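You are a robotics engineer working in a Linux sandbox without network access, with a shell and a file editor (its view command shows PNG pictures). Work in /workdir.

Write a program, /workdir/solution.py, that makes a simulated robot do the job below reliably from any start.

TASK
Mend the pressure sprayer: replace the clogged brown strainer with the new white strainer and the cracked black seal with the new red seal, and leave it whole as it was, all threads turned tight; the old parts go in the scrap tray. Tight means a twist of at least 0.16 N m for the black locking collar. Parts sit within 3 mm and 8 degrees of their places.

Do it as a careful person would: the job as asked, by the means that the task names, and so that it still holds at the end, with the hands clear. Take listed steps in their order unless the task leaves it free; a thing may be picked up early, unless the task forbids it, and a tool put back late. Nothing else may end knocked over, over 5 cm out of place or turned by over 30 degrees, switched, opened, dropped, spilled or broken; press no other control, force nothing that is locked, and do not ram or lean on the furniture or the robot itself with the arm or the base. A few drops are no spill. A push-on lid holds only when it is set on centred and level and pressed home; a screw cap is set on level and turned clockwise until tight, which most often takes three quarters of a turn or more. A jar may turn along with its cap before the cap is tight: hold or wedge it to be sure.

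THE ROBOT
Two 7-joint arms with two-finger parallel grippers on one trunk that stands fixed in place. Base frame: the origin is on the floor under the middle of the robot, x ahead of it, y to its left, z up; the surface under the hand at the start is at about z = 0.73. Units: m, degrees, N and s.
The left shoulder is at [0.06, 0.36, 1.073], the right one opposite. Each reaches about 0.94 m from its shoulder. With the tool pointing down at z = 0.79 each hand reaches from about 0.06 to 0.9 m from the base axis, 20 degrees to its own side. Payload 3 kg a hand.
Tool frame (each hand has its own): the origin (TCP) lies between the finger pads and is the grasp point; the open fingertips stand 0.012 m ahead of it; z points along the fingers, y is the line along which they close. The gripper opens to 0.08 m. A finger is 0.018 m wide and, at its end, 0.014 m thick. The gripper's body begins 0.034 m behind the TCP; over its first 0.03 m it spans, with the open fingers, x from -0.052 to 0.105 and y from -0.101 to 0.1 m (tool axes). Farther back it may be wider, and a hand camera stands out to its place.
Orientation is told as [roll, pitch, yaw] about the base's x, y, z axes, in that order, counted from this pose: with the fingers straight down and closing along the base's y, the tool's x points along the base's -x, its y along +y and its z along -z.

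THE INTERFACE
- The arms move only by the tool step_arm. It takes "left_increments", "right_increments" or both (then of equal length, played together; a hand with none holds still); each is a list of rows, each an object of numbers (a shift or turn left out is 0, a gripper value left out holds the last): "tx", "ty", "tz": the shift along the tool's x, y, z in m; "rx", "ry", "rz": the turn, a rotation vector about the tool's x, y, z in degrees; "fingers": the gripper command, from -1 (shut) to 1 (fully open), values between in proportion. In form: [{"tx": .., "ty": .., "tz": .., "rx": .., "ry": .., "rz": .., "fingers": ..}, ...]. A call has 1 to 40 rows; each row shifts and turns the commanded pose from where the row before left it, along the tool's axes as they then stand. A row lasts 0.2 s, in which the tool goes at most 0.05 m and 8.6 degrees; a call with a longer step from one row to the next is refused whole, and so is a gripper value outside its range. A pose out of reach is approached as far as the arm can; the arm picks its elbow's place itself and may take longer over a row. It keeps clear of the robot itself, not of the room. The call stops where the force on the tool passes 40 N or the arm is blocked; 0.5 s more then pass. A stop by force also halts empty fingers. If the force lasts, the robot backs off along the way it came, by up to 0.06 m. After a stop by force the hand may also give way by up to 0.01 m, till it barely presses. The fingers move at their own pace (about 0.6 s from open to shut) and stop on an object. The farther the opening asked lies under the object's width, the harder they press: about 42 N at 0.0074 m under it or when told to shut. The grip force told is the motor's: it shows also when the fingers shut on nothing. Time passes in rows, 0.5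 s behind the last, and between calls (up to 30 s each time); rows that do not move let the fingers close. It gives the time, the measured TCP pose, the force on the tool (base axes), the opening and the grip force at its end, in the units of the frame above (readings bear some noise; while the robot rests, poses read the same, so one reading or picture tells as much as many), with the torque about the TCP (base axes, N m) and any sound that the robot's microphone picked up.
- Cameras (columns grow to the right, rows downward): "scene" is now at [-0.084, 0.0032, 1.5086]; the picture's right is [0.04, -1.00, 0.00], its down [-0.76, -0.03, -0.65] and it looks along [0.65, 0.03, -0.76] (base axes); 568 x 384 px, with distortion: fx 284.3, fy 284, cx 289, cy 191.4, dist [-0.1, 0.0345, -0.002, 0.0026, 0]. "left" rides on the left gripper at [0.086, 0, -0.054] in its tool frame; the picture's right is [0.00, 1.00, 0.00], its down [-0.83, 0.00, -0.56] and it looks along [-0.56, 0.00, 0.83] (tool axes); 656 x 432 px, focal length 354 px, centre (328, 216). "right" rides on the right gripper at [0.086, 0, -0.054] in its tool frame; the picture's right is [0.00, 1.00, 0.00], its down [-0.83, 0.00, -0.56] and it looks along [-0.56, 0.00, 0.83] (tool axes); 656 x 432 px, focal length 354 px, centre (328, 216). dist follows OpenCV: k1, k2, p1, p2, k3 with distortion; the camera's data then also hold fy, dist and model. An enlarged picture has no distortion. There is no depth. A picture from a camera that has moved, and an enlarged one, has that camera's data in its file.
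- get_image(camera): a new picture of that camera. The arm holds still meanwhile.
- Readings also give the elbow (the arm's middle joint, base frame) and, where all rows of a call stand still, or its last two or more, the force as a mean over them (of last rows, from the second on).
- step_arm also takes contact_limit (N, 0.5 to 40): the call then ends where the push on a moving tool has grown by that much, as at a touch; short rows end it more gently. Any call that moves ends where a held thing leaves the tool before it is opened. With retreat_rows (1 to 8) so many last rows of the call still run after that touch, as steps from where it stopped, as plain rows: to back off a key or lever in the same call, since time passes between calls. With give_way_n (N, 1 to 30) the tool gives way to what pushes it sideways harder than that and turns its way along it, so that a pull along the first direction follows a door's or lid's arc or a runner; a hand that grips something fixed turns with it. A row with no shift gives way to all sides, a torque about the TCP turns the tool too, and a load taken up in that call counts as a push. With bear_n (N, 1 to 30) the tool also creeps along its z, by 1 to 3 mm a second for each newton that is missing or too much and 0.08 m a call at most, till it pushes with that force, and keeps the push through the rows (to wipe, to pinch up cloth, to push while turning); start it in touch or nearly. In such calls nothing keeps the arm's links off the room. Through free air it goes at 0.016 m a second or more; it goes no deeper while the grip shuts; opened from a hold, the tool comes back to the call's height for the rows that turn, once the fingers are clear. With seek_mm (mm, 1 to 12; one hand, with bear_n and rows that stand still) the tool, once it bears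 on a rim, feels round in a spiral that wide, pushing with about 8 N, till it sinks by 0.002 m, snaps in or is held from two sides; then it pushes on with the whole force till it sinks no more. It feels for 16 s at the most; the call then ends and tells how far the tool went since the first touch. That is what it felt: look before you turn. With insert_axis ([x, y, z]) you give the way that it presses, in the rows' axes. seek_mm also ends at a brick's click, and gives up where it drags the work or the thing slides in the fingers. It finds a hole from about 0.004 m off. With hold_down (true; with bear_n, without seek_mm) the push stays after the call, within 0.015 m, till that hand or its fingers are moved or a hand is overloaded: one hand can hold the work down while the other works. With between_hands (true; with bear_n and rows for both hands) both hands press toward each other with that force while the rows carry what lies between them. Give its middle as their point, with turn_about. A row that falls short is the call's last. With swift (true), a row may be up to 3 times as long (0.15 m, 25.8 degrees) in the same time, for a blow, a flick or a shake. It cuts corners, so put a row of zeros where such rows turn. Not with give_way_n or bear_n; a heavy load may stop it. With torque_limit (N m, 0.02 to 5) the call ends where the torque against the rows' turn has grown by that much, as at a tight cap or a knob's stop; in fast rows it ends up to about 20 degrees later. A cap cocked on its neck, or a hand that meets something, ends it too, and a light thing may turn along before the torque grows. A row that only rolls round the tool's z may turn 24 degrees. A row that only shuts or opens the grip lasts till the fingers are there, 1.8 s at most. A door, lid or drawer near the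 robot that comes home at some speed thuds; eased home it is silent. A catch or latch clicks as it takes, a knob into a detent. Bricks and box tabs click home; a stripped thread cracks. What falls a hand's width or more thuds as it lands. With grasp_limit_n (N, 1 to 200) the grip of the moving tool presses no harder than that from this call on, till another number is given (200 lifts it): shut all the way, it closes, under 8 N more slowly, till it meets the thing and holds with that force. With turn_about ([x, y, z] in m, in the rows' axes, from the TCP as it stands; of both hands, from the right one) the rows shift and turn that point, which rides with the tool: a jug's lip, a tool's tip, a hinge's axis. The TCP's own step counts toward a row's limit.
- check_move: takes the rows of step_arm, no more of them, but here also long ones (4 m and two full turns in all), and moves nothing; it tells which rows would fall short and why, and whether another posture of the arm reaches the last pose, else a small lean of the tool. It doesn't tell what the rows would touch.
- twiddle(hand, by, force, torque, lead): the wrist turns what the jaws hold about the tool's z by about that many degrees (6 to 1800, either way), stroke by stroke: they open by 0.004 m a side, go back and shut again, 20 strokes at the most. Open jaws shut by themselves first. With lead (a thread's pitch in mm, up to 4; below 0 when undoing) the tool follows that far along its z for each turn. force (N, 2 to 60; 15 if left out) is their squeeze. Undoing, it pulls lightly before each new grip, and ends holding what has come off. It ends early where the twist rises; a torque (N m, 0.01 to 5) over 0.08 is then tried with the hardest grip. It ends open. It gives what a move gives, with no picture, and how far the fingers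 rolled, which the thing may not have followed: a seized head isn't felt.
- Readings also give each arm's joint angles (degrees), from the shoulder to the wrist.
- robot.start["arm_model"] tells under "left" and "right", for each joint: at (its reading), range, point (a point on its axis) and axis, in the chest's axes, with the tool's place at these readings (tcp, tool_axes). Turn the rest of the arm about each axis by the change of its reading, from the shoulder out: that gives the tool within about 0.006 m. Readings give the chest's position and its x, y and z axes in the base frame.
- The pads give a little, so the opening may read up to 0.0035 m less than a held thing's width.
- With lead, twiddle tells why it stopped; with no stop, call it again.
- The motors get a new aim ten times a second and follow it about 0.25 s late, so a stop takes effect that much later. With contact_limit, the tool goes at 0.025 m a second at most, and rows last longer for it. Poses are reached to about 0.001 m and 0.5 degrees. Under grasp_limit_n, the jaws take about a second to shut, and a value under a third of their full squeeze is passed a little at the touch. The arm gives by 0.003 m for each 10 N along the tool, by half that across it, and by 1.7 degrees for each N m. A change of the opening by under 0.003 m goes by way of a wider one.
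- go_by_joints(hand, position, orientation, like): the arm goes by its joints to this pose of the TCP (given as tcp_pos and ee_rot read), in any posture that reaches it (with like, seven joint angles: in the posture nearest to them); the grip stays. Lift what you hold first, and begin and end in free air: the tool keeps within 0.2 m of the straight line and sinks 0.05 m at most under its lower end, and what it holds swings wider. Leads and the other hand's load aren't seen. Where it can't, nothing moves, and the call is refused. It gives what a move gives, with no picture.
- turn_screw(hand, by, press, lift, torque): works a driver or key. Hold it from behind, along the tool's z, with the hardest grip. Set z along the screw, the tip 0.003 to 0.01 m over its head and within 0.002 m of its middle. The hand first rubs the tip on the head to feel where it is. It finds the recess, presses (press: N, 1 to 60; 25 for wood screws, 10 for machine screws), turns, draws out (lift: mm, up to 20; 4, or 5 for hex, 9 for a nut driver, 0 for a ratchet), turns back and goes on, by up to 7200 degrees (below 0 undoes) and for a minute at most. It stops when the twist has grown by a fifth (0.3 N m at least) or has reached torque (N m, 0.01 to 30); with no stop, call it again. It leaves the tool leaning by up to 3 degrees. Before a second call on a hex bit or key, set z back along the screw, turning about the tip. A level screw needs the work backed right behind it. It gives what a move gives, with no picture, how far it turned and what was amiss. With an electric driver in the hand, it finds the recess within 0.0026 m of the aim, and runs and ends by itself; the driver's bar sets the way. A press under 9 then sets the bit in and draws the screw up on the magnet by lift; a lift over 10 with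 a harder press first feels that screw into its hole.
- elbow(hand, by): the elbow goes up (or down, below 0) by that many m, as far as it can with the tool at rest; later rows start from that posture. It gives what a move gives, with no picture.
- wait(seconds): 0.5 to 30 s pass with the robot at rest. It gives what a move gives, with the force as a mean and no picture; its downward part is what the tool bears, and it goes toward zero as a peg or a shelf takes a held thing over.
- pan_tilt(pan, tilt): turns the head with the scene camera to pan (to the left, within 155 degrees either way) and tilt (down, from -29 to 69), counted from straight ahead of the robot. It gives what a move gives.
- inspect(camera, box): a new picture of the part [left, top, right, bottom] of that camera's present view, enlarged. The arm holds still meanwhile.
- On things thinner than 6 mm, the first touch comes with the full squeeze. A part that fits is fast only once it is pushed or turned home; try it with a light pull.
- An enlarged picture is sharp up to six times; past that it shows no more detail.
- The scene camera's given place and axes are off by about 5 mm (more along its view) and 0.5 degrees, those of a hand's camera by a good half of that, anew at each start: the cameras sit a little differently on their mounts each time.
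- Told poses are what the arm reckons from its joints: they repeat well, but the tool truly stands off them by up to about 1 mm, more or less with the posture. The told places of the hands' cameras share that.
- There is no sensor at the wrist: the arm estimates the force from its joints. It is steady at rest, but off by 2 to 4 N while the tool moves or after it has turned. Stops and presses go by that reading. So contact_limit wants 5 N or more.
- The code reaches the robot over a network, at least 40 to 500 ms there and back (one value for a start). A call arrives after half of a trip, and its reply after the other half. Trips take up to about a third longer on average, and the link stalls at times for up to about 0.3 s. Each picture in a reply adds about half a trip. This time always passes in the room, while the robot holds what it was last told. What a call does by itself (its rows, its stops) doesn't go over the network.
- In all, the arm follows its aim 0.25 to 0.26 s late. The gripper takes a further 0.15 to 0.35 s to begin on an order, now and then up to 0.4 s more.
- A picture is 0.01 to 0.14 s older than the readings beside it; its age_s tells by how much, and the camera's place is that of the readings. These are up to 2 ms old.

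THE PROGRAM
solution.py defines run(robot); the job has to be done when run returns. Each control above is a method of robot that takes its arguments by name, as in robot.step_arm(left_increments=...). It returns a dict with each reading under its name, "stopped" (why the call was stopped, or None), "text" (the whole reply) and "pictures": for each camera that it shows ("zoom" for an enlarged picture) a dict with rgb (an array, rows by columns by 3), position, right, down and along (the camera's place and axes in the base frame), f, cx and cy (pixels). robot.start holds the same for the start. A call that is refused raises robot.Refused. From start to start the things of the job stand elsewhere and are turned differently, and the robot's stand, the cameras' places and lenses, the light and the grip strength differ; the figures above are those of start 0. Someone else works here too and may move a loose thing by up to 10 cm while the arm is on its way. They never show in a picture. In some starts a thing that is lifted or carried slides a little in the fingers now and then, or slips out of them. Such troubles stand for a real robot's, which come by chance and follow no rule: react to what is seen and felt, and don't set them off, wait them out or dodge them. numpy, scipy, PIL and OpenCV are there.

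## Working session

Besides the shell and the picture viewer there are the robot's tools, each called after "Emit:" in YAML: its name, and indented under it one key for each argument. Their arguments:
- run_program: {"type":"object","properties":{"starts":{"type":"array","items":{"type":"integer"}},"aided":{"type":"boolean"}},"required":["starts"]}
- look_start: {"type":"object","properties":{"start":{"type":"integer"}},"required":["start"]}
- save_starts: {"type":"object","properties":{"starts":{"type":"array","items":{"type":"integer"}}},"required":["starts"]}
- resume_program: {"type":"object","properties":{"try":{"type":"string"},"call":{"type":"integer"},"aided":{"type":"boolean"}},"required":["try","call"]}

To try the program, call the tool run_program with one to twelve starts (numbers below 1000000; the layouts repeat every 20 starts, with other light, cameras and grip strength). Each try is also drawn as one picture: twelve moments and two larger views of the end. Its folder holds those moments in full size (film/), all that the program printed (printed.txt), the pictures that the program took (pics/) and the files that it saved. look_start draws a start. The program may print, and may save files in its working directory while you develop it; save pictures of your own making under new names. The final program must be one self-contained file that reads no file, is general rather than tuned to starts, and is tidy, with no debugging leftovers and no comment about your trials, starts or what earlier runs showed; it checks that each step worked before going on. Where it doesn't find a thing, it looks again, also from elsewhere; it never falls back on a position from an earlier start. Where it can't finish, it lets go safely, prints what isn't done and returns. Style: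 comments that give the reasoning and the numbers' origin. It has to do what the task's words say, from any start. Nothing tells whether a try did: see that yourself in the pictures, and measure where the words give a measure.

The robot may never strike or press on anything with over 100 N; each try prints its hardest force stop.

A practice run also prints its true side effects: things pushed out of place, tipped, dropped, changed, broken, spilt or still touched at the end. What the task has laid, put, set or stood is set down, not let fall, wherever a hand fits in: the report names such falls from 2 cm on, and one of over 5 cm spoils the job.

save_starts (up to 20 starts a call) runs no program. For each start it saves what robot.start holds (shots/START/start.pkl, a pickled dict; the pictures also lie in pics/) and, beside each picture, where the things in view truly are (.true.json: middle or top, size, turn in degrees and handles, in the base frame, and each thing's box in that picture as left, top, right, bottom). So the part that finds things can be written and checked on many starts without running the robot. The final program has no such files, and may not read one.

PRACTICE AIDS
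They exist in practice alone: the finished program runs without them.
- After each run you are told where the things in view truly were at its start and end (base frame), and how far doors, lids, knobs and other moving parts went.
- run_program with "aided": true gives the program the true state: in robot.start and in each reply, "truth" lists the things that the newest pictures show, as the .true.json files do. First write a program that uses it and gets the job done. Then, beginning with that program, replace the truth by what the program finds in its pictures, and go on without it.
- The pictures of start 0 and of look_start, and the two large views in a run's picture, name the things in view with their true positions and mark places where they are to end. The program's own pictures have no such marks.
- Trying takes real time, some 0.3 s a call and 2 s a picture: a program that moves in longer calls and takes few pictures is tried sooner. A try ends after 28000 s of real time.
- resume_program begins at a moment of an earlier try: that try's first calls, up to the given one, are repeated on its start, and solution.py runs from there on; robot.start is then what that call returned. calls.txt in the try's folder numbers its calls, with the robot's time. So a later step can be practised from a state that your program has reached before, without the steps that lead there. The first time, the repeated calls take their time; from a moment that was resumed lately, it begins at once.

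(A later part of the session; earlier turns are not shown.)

Emit:
run_program:
  starts: [140,141,143,146,149,150,152,156]
  aided: true

```text
start 140: the program ran to its end; ended at 699 s after 472 calls; force stops 0; side effects: none; picture: runs/037_start140/film.png
truly, at the start (base frame, m): new white strainer middle [0.665, -0.042, 0.78], turned 158.0 degrees; new red seal middle [0.627, -0.21, 0.744], turned -49.0 degrees; yellow-handled air pump middle [0.555, 0.09, 0.917], turned -90.0 degrees; black locking collar middle [0.555, 0.09, 0.922], turned -90.0 degrees; scrap tray top [0.483, -0.115, 0.742], turned -90.0 degrees; white spray button middle [0.662, -0.305, 0.839], slid to -0.0 (shut 0.0, open 0.005); white spray head middle [0.662, -0.305, 0.807], turned 70.0 degrees; pink spray button middle [0.732, -0.332, 0.837], slid to -0.0 (shut 0.0, open 0.005); pink spray head middle [0.732, -0.332, 0.805], turned -140.0 degrees; white-topped spray bottle middle [0.662, -0.305, 0.777], turned 70.0 degrees; purple spray button middle [0.789, -0.323, 0.837], slid to -0.0 (shut 0.0, open 0.005); scrap tray middle [0.483, -0.115, 0.753], turned -90.0 degrees; pressure sprayer tank middle [0.555, 0.097, 0.826], turned -90.0 degrees; dip tube of the white head middle [0.662, -0.301, 0.756], turned to -0.1 degrees (shut -32.0, open 32.0); purple spray head middle [0.789, -0.323, 0.805], turned -30.0 degrees; pink-topped spray bottle middle [0.732, -0.332, 0.776], turned -140.0 degrees
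truly, at the end (base frame, m): new white strainer middle [0.555, 0.089, 0.881], turned 93.0 degrees; new red seal middle [0.555, 0.089, 0.926], turned -82.0 degrees; yellow-handled air pump middle [0.555, 0.089, 0.917], turned -20.0 degrees; black locking collar middle [0.555, 0.09, 0.922], turned 3.0 degrees; clogged brown strainer middle [0.484, -0.066, 0.784], turned -150.0 degrees; cracked black seal middle [0.484, -0.125, 0.748], turned 179.0 degrees; scrap tray top [0.483, -0.115, 0.742], turned -90.0 degrees
truly, parts that move: white spray button slides from 0 (shut) to 5 (open) mm: -0 at the start, -0 to -0 on the way, -0 at the end; pink spray button slides from 0 (shut) to 5 (open) mm: -0 at the start, -0 to -0 on the way, -0 at the end; purple spray button slides from 0 (shut) to 5 (open) mm: -0 at the start, -0 to -0 on the way, -0 at the end; dip tube of the white head turns from -32 (shut) to 32 (open) degrees: -0.1 at the start, -0.1 to -0.1 on the way, -0.1 at the end; blue spray button slides from 0 (shut) to 5 (open) mm: -0 at the start, -0 to -0 on the way, -0 at the end; green spray button slides from 0 (shut) to 5 (open) mm: -0 at the start, -0 to -0 on the way, -0 at the end; flip lid of the solution bottle turns from 0 (shut) to 150 (open) degrees: -0 at the start, -0 to -0 on the way, -0 at the end; dip tube of the pink head turns from -32 (shut) to 32 (open) degrees: -0.1 at the start, -0.1 to -0.1 on the way, -0.1 at the end
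Setback: the old seal slipped out of the fingers.
The sprayer is mended and the old parts are in the scrap tray.

start 141: the program ran to its end; ended at 1791 s after 1132 calls; force stops 0; side effects: sprayer old seal was dropped, not set down; picture: runs/037_start141/film.png
truly, at the start (base frame, m): new white strainer middle [0.547, 0.069, 0.78], turned -125.0 degrees; new red seal middle [0.53, -0.194, 0.744], turned -56.0 degrees; yellow-handled air pump middle [0.455, 0.09, 0.917], turned -90.0 degrees; black locking collar middle [0.455, 0.09, 0.922], turned -90.0 degrees; scrap tray top [0.383, -0.115, 0.742], turned -90.0 degrees; white spray button middle [0.562, -0.305, 0.839], slid to -0.0 (shut 0.0, open 0.005); white spray head middle [0.562, -0.305, 0.807], turned 70.0 degrees; pink spray button middle [0.632, -0.332, 0.837], slid to -0.0 (shut 0.0, open 0.005); purple spray button middle [0.689, -0.323, 0.837], slid to -0.0 (shut 0.0, open 0.005); pink spray head middle [0.632, -0.332, 0.805], turned -140.0 degrees; flip lid of the solution bottle middle [0.794, -0.339, 0.893], turned to -0.0 degrees (shut 0.0, open 150.0); purple spray head middle [0.689, -0.323, 0.805], turned -30.0 degrees; teal cap middle [0.794, -0.339, 0.883], turned 160.0 degrees; white-topped spray bottle middle [0.562, -0.305, 0.777], turned 70.0 degrees; dip tube of the white head middle [0.562, -0.301, 0.756], turned to -0.1 degrees (shut -32.0, open 32.0); blue spray button middle [0.57, 0.5, 0.837], slid to -0.0 (shut 0.0, open 0.005)
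truly, at the end (base frame, m): new white strainer middle [0.455, 0.09, 0.881], turned 21.0 degrees; yellow-handled air pump middle [0.454, 0.09, 0.917], turned 11.0 degrees; black locking collar middle [0.455, 0.09, 0.922], turned -6.0 degrees; clogged brown strainer middle [0.383, -0.074, 0.784], turned -133.0 degrees; cracked black seal middle [0.533, 0.224, 0.761], turned -84.0 degrees; scrap tray top [0.383, -0.115, 0.742], turned -90.0 degrees; white spray button middle [0.562, -0.305, 0.839], slid to -0.0 (shut 0.0, open 0.005); white spray head middle [0.562, -0.305, 0.807], turned 70.0 degrees; blue spray button middle [0.57, 0.5, 0.837], slid to -0.0 (shut 0.0, open 0.005); blue spray head middle [0.57, 0.5, 0.805], turned 0.0 degrees; white suction hose middle [0.378, 0.465, 0.734]; pink spray button middle [0.632, -0.332, 0.837], slid to -0.0 (shut 0.0, open 0.005)
truly, parts that move: white spray button slides from 0 (shut) to 5 (open) mm: -0 at the start, -0 to -0 on the way, -0 at the end; pink spray button slides from 0 (shut) to 5 (open) mm: -0 at the start, -0 to -0 on the way, -0 at the end; purple spray button slides from 0 (shut) to 5 (open) mm: -0 at the start, -0 to -0 on the way, -0 at the end; flip lid of the solution bottle turns from 0 (shut) to 150 (open) degrees: -0 at the start, -0 to -0 on the way, -0 at the end; dip tube of the white head turns from -32 (shut) to 32 (open) degrees: -0.1 at the start, -0.1 to -0.1 on the way, -0.1 at the end; blue spray button slides from 0 (shut) to 5 (open) mm: -0 at the start, -0 to -0 on the way, -0 at the end; green spray button slides from 0 (shut) to 5 (open) mm: -0 at the start, -0 to -0 on the way, -0 at the end; dip tube of the green head turns from -32 (shut) to 32 (open) degrees: -0.1 at the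 start, -0.1 to -0.1 on the way, -0.1 at the end
Setback: the pump slipped out of the fingers.
Setback: the old seal slipped out of the fingers.
Setback: no hand can get at the old seal.
Setback: no hand can get at the old seal.
Setback: the new seal slipped out of the fingers.
Setback: the old seal was not found.
Setback: the old seal was not found.
Setback: no hand can get at the old seal.
Setback: no hand can get at the old seal.
Setback: no hand can get at the old seal.
Setback: no hand can get at the old seal.
Stopped: 6 tries went wrong. Not done: see both old parts into the scrap tray.

start 143: the program ran to its end; ended at 885 s after 578 calls; force stops 0; side effects: none; picture: runs/037_start143/film.png
truly, at the start (base frame, m): new white strainer middle [0.548, -0.106, 0.78], turned -74.0 degrees; new red seal middle [0.643, -0.042, 0.744], turned 76.0 degrees; yellow-handled air pump middle [0.505, 0.14, 0.917], turned -90.0 degrees; black locking collar middle [0.505, 0.14, 0.922], turned -90.0 degrees; scrap tray top [0.433, -0.065, 0.742], turned -90.0 degrees; white spray button middle [0.612, -0.255, 0.839], slid to -0.0 (shut 0.0, open 0.005); pink spray button middle [0.682, -0.282, 0.837], slid to -0.0 (shut 0.0, open 0.005); white spray head middle [0.612, -0.255, 0.807], turned 70.0 degrees; purple spray button middle [0.739, -0.273, 0.837], slid to -0.0 (shut 0.0, open 0.005); flip lid of the solution bottle middle [0.844, -0.289, 0.893], turned to -0.0 degrees (shut 0.0, open 150.0); pink spray head middle [0.682, -0.282, 0.805], turned -140.0 degrees; teal cap middle [0.844, -0.289, 0.883], turned 160.0 degrees; purple spray head middle [0.739, -0.273, 0.805], turned -30.0 degrees; pressure sprayer tank middle [0.505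, 0.147, 0.826], turned -90.0 degrees; white-topped spray bottle middle [0.612, -0.255, 0.777], turned 70.0 degrees; pink-topped spray bottle middle [0.682, -0.282, 0.776], turned -140.0 degrees
truly, at the end (base frame, m): new white strainer middle [0.504, 0.14, 0.881], turned -96.0 degrees; new red seal middle [0.504, 0.14, 0.926], turned 152.0 degrees; yellow-handled air pump middle [0.504, 0.141, 0.917], turned -19.0 degrees; black locking collar middle [0.504, 0.14, 0.922], turned 6.0 degrees; clogged brown strainer middle [0.434, -0.015, 0.784], turned -149.0 degrees; cracked black seal middle [0.432, -0.074, 0.748], turned 143.0 degrees; scrap tray top [0.433, -0.065, 0.742], turned -90.0 degrees; white spray button middle [0.612, -0.255, 0.839], slid to -0.0 (shut 0.0, open 0.005)
truly, parts that move: white spray button slides from 0 (shut) to 5 (open) mm: -0 at the start, -0 to -0 on the way, -0 at the end; pink spray button slides from 0 (shut) to 5 (open) mm: -0 at the start, -0 to -0 on the way, -0 at the end; purple spray button slides from 0 (shut) to 5 (open) mm: -0 at the start, -0 to -0 on the way, -0 at the end; flip lid of the solution bottle turns from 0 (shut) to 150 (open) degrees: -0 at the start, -0 to -0 on the way, -0 at the end; blue spray button slides from 0 (shut) to 5 (open) mm: -0 at the start, -0 to -0 on the way, -0 at the end; green spray button slides from 0 (shut) to 5 (open) mm: -0 at the start, -0 to -0 on the way, -0 at the end; dip tube of the white head turns from -32 (shut) to 32 (open) degrees: -0.1 at the start, -0.1 to -0.1 on the way, -0.1 at the end; dip tube of the purple head turns from -32 (shut) to 32 (open) degrees: -0.1 at the start, -0.1 to -0.1 on the way, -0.1 at the end
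Setback: the old seal slipped out of the fingers.
Setback: the new seal slipped out of the fingers.
The sprayer is mended and the old parts are in the scrap tray.

start 146: the program ran to its end; ended at 775 s after 510 calls; force stops 0; side effects: none; picture: runs/037_start146/film.png
truly, at the start (base frame, m): new white strainer middle [0.742, -0.137, 0.78], turned -13.0 degrees; new red seal middle [0.643, -0.169, 0.744], turned -141.0 degrees; yellow-handled air pump middle [0.605, 0.14, 0.917], turned -90.0 degrees; black locking collar middle [0.605, 0.14, 0.922], turned -90.0 degrees; scrap tray top [0.533, -0.065, 0.742], turned -90.0 degrees; pressure sprayer tank middle [0.605, 0.147, 0.826], turned -90.0 degrees; white spray button middle [0.712, -0.255, 0.839], slid to -0.0 (shut 0.0, open 0.005); white spray head middle [0.712, -0.255, 0.807], turned 70.0 degrees; pink spray button middle [0.782, -0.282, 0.837], slid to -0.0 (shut 0.0, open 0.005)
truly, at the end (base frame, m): new white strainer middle [0.606, 0.14, 0.881], turned -23.0 degrees; new red seal middle [0.606, 0.14, 0.926], turned 161.0 degrees; yellow-handled air pump middle [0.606, 0.14, 0.917], turned -14.0 degrees; black locking collar middle [0.605, 0.14, 0.922], turned -12.0 degrees; clogged brown strainer middle [0.535, -0.016, 0.784], turned -148.0 degrees; cracked black seal middle [0.523, -0.067, 0.748], turned 113.0 degrees; scrap tray top [0.533, -0.065, 0.742], turned -90.0 degrees
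truly, parts that move: white spray button slides from 0 (shut) to 5 (open) mm: -0 at the start, -0 to -0 on the way, -0 at the end; pink spray button slides from 0 (shut) to 5 (open) mm: -0 at the start, -0 to -0 on the way, -0 at the end; blue spray button slides from 0 (shut) to 5 (open) mm: -0 at the start, -0 to -0 on the way, -0 at the end; green spray button slides from 0 (shut) to 5 (open) mm: -0 at the start, -0 to -0 on the way, -0 at the end; purple spray button slides from 0 (shut) to 5 (open) mm: -0 at the start, -0 to -0 on the way, -0 at the end; dip tube of the white head turns from -32 (shut) to 32 (open) degrees: -0.1 at the start, -0.1 to -0.1 on the way, -0.1 at the end; dip tube of the purple head turns from -32 (shut) to 32 (open) degrees: -0.1 at the start, -0.1 to -0.1 on the way, -0.1 at the end; dip tube of the pink head turns from -32 (shut) to 32 (open) degrees: -0.1 at the start, -0.1 to -0.1 on the way, -0.1 at the end
Setback: the old seal slipped out of the fingers.
The sprayer is mended and the old parts are in the scrap tray.

start 149: the program ran to its end; ended at 1233 s after 839 calls; force stops 0; side effects: none; picture: runs/037_start149/film.png
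truly, at the start (base frame, m): new white strainer middle [0.639, 0.065, 0.78], turned -146.0 degrees; new red seal middle [0.545, -0.164, 0.744], turned 38.0 degrees; yellow-handled air pump middle [0.505, 0.14, 0.917], turned -90.0 degrees; black locking collar middle [0.505, 0.14, 0.922], turned -90.0 degrees; scrap tray top [0.433, -0.065, 0.742], turned -90.0 degrees; white spray button middle [0.612, -0.255, 0.839], slid to -0.0 (shut 0.0, open 0.005); white spray head middle [0.612, -0.255, 0.807], turned 70.0 degrees; pink spray button middle [0.682, -0.282, 0.837], slid to -0.0 (shut 0.0, open 0.005); pink spray head middle [0.682, -0.282, 0.805], turned -140.0 degrees; purple spray button middle [0.739, -0.273, 0.837], slid to -0.0 (shut 0.0, open 0.005); purple spray head middle [0.739, -0.273, 0.805], turned -30.0 degrees; white-topped spray bottle middle [0.612, -0.255, 0.777], turned 70.0 degrees; dip tube of the white head middle [0.612, -0.251, 0.756], turned to -0.1 degrees (shut -32.0, open 32.0); flip lid of the solution bottle middle [0.844, -0.289, 0.893], turned to -0.0 degrees (shut 0.0, open 150.0); teal cap middle [0.844, -0.289, 0.883], turned 160.0 degrees; pink-topped spray bottle middle [0.682, -0.282, 0.776], turned -140.0 degrees
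truly, at the end (base frame, m): new white strainer middle [0.505, 0.14, 0.881], turned -105.0 degrees; yellow-handled air pump middle [0.505, 0.14, 0.917], turned -6.0 degrees; black locking collar middle [0.505, 0.14, 0.922], turned -7.0 degrees; clogged brown strainer middle [0.434, -0.025, 0.784], turned -149.0 degrees; cracked black seal middle [0.441, -0.09, 0.765], turned 87.0 degrees; scrap tray top [0.433, -0.065, 0.742], turned -90.0 degrees; white spray button middle [0.612, -0.255, 0.839], slid to -0.0 (shut 0.0, open 0.005)
truly, parts that move: white spray button slides from 0 (shut) to 5 (open) mm: -0 at the start, -0 to -0 on the way, -0 at the end; pink spray button slides from 0 (shut) to 5 (open) mm: -0 at the start, -0 to -0 on the way, -0 at the end; purple spray button slides from 0 (shut) to 5 (open) mm: -0 at the start, -0 to -0 on the way, -0 at the end; dip tube of the white head turns from -32 (shut) to 32 (open) degrees: -0.1 at the start, -0.1 to -0.1 on the way, -0.1 at the end; flip lid of the solution bottle turns from 0 (shut) to 150 (open) degrees: -0 at the start, -0 to -0 on the way, -0 at the end; blue spray button slides from 0 (shut) to 5 (open) mm: -0 at the start, -0 to -0 on the way, -0 at the end; green spray button slides from 0 (shut) to 5 (open) mm: -0 at the start, -0 to -0 on the way, -0 at the end; dip tube of the pink head turns from -32 (shut) to 32 (open) degrees: -0.1 at the start, -0.1 to -0.1 on the way, -0.1 at the end
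Setback: the old seal slipped out of the fingers.
Setback: the old seal slipped out of the fingers.
Setback: the new seal slipped out of the fingers.
Setback: the new seal could not be taken by its top.
Setback: the pump slipped out of the fingers.
The sprayer is mended and the old parts are in the scrap tray.

start 150: the program ran to its end; ended at 827 s after 551 calls; force stops 0; side effects: none; picture: runs/037_start150/film.png
truly, at the start (base frame, m): new white strainer middle [0.565, -0.008, 0.78], turned 178.0 degrees; new red seal middle [0.548, -0.157, 0.744], turned -39.0 degrees; yellow-handled air pump middle [0.455, 0.14, 0.917], turned -90.0 degrees; black locking collar middle [0.455, 0.14, 0.922], turned -90.0 degrees; scrap tray top [0.383, -0.065, 0.742], turned -90.0 degrees; white spray button middle [0.562, -0.255, 0.839], slid to -0.0 (shut 0.0, open 0.005); pink spray button middle [0.632, -0.282, 0.837], slid to -0.0 (shut 0.0, open 0.005); white spray head middle [0.562, -0.255, 0.807], turned 70.0 degrees; purple spray button middle [0.689, -0.273, 0.837], slid to -0.0 (shut 0.0, open 0.005); pink spray head middle [0.632, -0.282, 0.805], turned -140.0 degrees; flip lid of the solution bottle middle [0.794, -0.289, 0.893], turned to -0.0 degrees (shut 0.0, open 150.0); teal cap middle [0.794, -0.289, 0.883], turned 160.0 degrees; purple spray head middle [0.689, -0.273, 0.805], turned -30.0 degrees; pressure sprayer tank middle [0.455, 0.147, 0.826], turned -90.0 degrees; white-topped spray bottle middle [0.562, -0.255, 0.777], turned 70.0 degrees; pink-topped spray bottle middle [0.632, -0.282, 0.776], turned -140.0 degrees
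truly, at the end (base frame, m): new white strainer middle [0.455, 0.14, 0.881], turned 136.0 degrees; new red seal middle [0.455, 0.139, 0.926], turned -63.0 degrees; yellow-handled air pump middle [0.454, 0.14, 0.917], turned -22.0 degrees; black locking collar middle [0.455, 0.14, 0.922], turned 0.0 degrees; clogged brown strainer middle [0.364, -0.023, 0.784], turned -148.0 degrees; cracked black seal middle [0.383, -0.077, 0.748], turned 150.0 degrees; scrap tray top [0.383, -0.065, 0.742], turned -90.0 degrees; white spray button middle [0.562, -0.255, 0.839], slid to -0.0 (shut 0.0, open 0.005); white spray head middle [0.562, -0.255, 0.807], turned 70.0 degrees; pressure sprayer tank middle [0.455, 0.147, 0.826], turned -89.0 degrees; blue spray button middle [0.57, 0.55, 0.837], slid to -0.0 (shut 0.0, open 0.005)
truly, parts that move: white spray button slides from 0 (shut) to 5 (open) mm: -0 at the start, -0 to -0 on the way, -0 at the end; pink spray button slides from 0 (shut) to 5 (open) mm: -0 at the start, -0 to -0 on the way, -0 at the end; purple spray button slides from 0 (shut) to 5 (open) mm: -0 at the start, -0 to -0 on the way, -0 at the end; flip lid of the solution bottle turns from 0 (shut) to 150 (open) degrees: -0 at the start, -0 to -0 on the way, -0 at the end; blue spray button slides from 0 (shut) to 5 (open) mm: -0 at the start, -0 to -0 on the way, -0 at the end; green spray button slides from 0 (shut) to 5 (open) mm: -0 at the start, -0 to -0 on the way, -0 at the end; dip tube of the white head turns from -32 (shut) to 32 (open) degrees: -0.1 at the start, -0.1 to -0.1 on the way, -0.1 at the end; dip tube of the purple head turns from -32 (shut) to 32 (open) degrees: -0.1 at the start, -0.1 to -0.1 on the way, -0.1 at the end
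Setback: the old seal slipped out of the fingers.
Setback: the collar is no longer where it was.
The sprayer is mended and the old parts are in the scrap tray.

start 152: the program ran to its end; ended at 840 s after 578 calls; force stops 0; side effects: none; picture: runs/037_start152/film.png
truly, at the start (base frame, m): new white strainer middle [0.48, -0.246, 0.772], turned -103.0 degrees; new red seal middle [0.619, 0.003, 0.744], turned 125.0 degrees; yellow-handled air pump middle [0.505, 0.09, 0.917], turned -90.0 degrees; black locking collar middle [0.505, 0.09, 0.922], turned -90.0 degrees; scrap tray top [0.433, -0.115, 0.742], turned -90.0 degrees; white spray button middle [0.612, -0.305, 0.839], slid to -0.0 (shut 0.0, open 0.005); white spray head middle [0.612, -0.305, 0.807], turned 70.0 degrees; pink spray button middle [0.682, -0.332, 0.837], slid to -0.0 (shut 0.0, open 0.005); pressure sprayer tank middle [0.505, 0.097, 0.826], turned -90.0 degrees; purple spray button middle [0.739, -0.323, 0.837], slid to -0.0 (shut 0.0, open 0.005); pink spray head middle [0.682, -0.332, 0.805], turned -140.0 degrees; purple spray head middle [0.739, -0.323, 0.805], turned -30.0 degrees; flip lid of the solution bottle middle [0.844, -0.339, 0.893], turned to -0.0 degrees (shut 0.0, open 150.0); teal cap middle [0.844, -0.339, 0.883], turned 160.0 degrees; white-topped spray bottle middle [0.612, -0.305, 0.777], turned 70.0 degrees; dip tube of the white head middle [0.612, -0.301, 0.756], turned to -0.1 degrees (shut -32.0, open 32.0)
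truly, at the end (base frame, m): new red seal middle [0.504, 0.09, 0.926], turned -4.0 degrees; yellow-handled air pump middle [0.505, 0.09, 0.917], turned -15.0 degrees; black locking collar middle [0.505, 0.09, 0.922], turned 2.0 degrees; clogged brown strainer middle [0.433, -0.067, 0.784], turned -133.0 degrees; cracked black seal middle [0.421, -0.116, 0.748], turned 121.0 degrees; scrap tray top [0.433, -0.115, 0.742], turned -90.0 degrees; white spray button middle [0.612, -0.305, 0.839], slid to -0.0 (shut 0.0, open 0.005); white spray head middle [0.612, -0.305, 0.807], turned 70.0 degrees
truly, parts that move: white spray button slides from 0 (shut) to 5 (open) mm: -0 at the start, -0 to -0 on the way, -0 at the end; pink spray button slides from 0 (shut) to 5 (open) mm: -0 at the start, -0 to -0 on the way, -0 at the end; purple spray button slides from 0 (shut) to 5 (open) mm: -0 at the start, -0 to -0 on the way, -0 at the end; flip lid of the solution bottle turns from 0 (shut) to 150 (open) degrees: -0 at the start, -0 to -0 on the way, -0 at the end; dip tube of the white head turns from -32 (shut) to 32 (open) degrees: -0.1 at the start, -0.1 to -0.1 on the way, -0.1 at the end; blue spray button slides from 0 (shut) to 5 (open) mm: -0 at the start, -0 to -0 on the way, -0 at the end; green spray button slides from 0 (shut) to 5 (open) mm: -0 at the start, -0 to -0 on the way, -0 at the end; dip tube of the pink head turns from -32 (shut) to 32 (open) degrees: -0.1 at the start, -0.1 to -0.1 on the way, -0.1 at the end
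Setback: the old seal slipped out of the fingers.
Setback: the new seal slipped out of the fingers.
The sprayer is mended and the old parts are in the scrap tray.

start 156: the program ran to its end; ended at 1112 s after 766 calls; force stops 0; side effects: none; picture: runs/037_start156/film.png
truly, at the start (base frame, m): new white strainer middle [0.534, -0.001, 0.78], turned 164.0 degrees; new red seal middle [0.529, -0.107, 0.744], turned -80.0 degrees; yellow-handled air pump middle [0.405, 0.14, 0.917], turned -90.0 degrees; black locking collar middle [0.405, 0.14, 0.922], turned -90.0 degrees; scrap tray top [0.356, -0.066, 0.742], turned 91.0 degrees; flip lid of the solution bottle middle [0.744, -0.289, 0.893], turned to -0.0 degrees (shut 0.0, open 150.0); teal cap middle [0.744, -0.289, 0.883], turned 160.0 degrees; purple spray button middle [0.639, -0.273, 0.837], slid to -0.0 (shut 0.0, open 0.005); pink spray button middle [0.582, -0.282, 0.837], slid to -0.0 (shut 0.0, open 0.005); purple spray head middle [0.639, -0.273, 0.805], turned -30.0 degrees; white spray head middle [0.512, -0.255, 0.807], turned 70.0 degrees; pink spray head middle [0.582, -0.282, 0.805], turned -140.0 degrees; purple-topped spray bottle middle [0.639, -0.273, 0.776], turned -30.0 degrees; pink-topped spray bottle middle [0.582, -0.282, 0.776], turned -140.0 degrees; solution bottle middle [0.744, -0.289, 0.808], turned 160.0 degrees; white-topped spray bottle middle [0.512, -0.255, 0.777], turned 70.0 degrees
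truly, at the end (base frame, m): new white strainer middle [0.405, 0.14, 0.881], turned 136.0 degrees; new red seal middle [0.404, 0.14, 0.926], turned 83.0 degrees; yellow-handled air pump middle [0.404, 0.14, 0.917], turned -22.0 degrees; black locking collar middle [0.405, 0.14, 0.922], turned 3.0 degrees; clogged brown strainer middle [0.348, -0.025, 0.784], turned -133.0 degrees; cracked black seal middle [0.376, -0.086, 0.748], turned -71.0 degrees; scrap tray top [0.356, -0.066, 0.742], turned 91.0 degrees; white spray button middle [0.512, -0.255, 0.839], slid to -0.0 (shut 0.0, open 0.005); white spray head middle [0.512, -0.255, 0.807], turned 70.0 degrees; blue spray button middle [0.52, 0.55, 0.837], slid to -0.0 (shut 0.0, open 0.005); pink spray button middle [0.582, -0.282, 0.837], slid to -0.0 (shut 0.0, open 0.005); pressure sprayer tank middle [0.405, 0.147, 0.826], turned -89.0 degrees; blue spray head middle [0.52, 0.55, 0.805], turned 0.0 degrees; pink spray head middle [0.582, -0.282, 0.805], turned -140.0 degrees; white-topped spray bottle middle [0.512, -0.255, 0.777], turned 70.0 degrees
truly, parts that move: flip lid of the solution bottle turns from 0 (shut) to 150 (open) degrees: -0 at the start, -0 to -0 on the way, -0 at the end; purple spray button slides from 0 (shut) to 5 (open) mm: -0 at the start, -0 to -0 on the way, -0 at the end; pink spray button slides from 0 (shut) to 5 (open) mm: -0 at the start, -0 to -0 on the way, -0 at the end; blue spray button slides from 0 (shut) to 5 (open) mm: -0 at the start, -0 to -0 on the way, -0 at the end; white spray button slides from 0 (shut) to 5 (open) mm: -0 at the start, -0 to -0 on the way, -0 at the end; green spray button slides from 0 (shut) to 5 (open) mm: -0 at the start, -0 to -0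 on the way, -0 at the end; dip tube of the white head turns from -32 (shut) to 32 (open) degrees: -0.1 at the start, -0.1 to -0.1 on the way, -0.1 at the end; dip tube of the pink head turns from -32 (shut) to 32 (open) degrees: -0.1 at the start, -0.1 to -0.1 on the way, -0.1 at the end
Setback: the old seal slipped out of the fingers.
Setback: no hand can get at the old seal.
Setback: no hand can get at the old seal.
Setback: the new seal slipped out of the fingers.
Setback: the new seal does not sit right.
Setback: the old seal is no longer where it was.
The sprayer is mended and the old parts are in the scrap tray.
```

```bash
cd /workdir && awk 'length>120' src/*.py | wc -l && wc -l src/*.py && cat mk && diff -rq src /tmp/src_036
```

```text
0
   192 src/a_head.py
   125 src/b_shapes.py
   258 src/c_vision.py
   409 src/d_hands.py
   211 src/e_bench.py
   891 src/f_job.py
  2086 total
#!/bin/bash
# ./mk [extra dev files]: dev build with logging;  ./mk final: clean build
cd /workdir; ./build.sh
if [ "$1" = final ]; then cp dev/core.py solution.py; else cat dev/core.py dev/aid.py "$@" > solution.py; fi
cd /tmp && python3 -c "import solution" && wc -l /workdir/solution.py
```

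```bash
cd /workdir && ls runs/037_start141 | head; tail -20 runs/037_start141/printed.txt | cut -c1-220; echo ----; tail -12 runs/037_start150/printed.txt | cut -c1-220
```

```text
calls.txt
film
film.png
log.txt
pics
printed.txt
rec.pkl
solution.py
track.npy
Setback: the pump slipped out of the fingers.
Setback: the old seal slipped out of the fingers.
Setback: no hand can get at the old seal.
Setback: no hand can get at the old seal.
Setback: the new seal slipped out of the fingers.
Setback: the old seal was not found.
Setback: the old seal was not found.
Setback: no hand can get at the old seal.
Setback: no hand can get at the old seal.
Setback: no hand can get at the old seal.
Setback: no hand can get at the old seal.
Stopped: 6 tries went wrong. Not done: see both old parts into the scrap tray.
----
Setback: the old seal slipped out of the fingers.
Setback: the collar is no longer where it was.
The sprayer is mended and the old parts are in the scrap tray.
```

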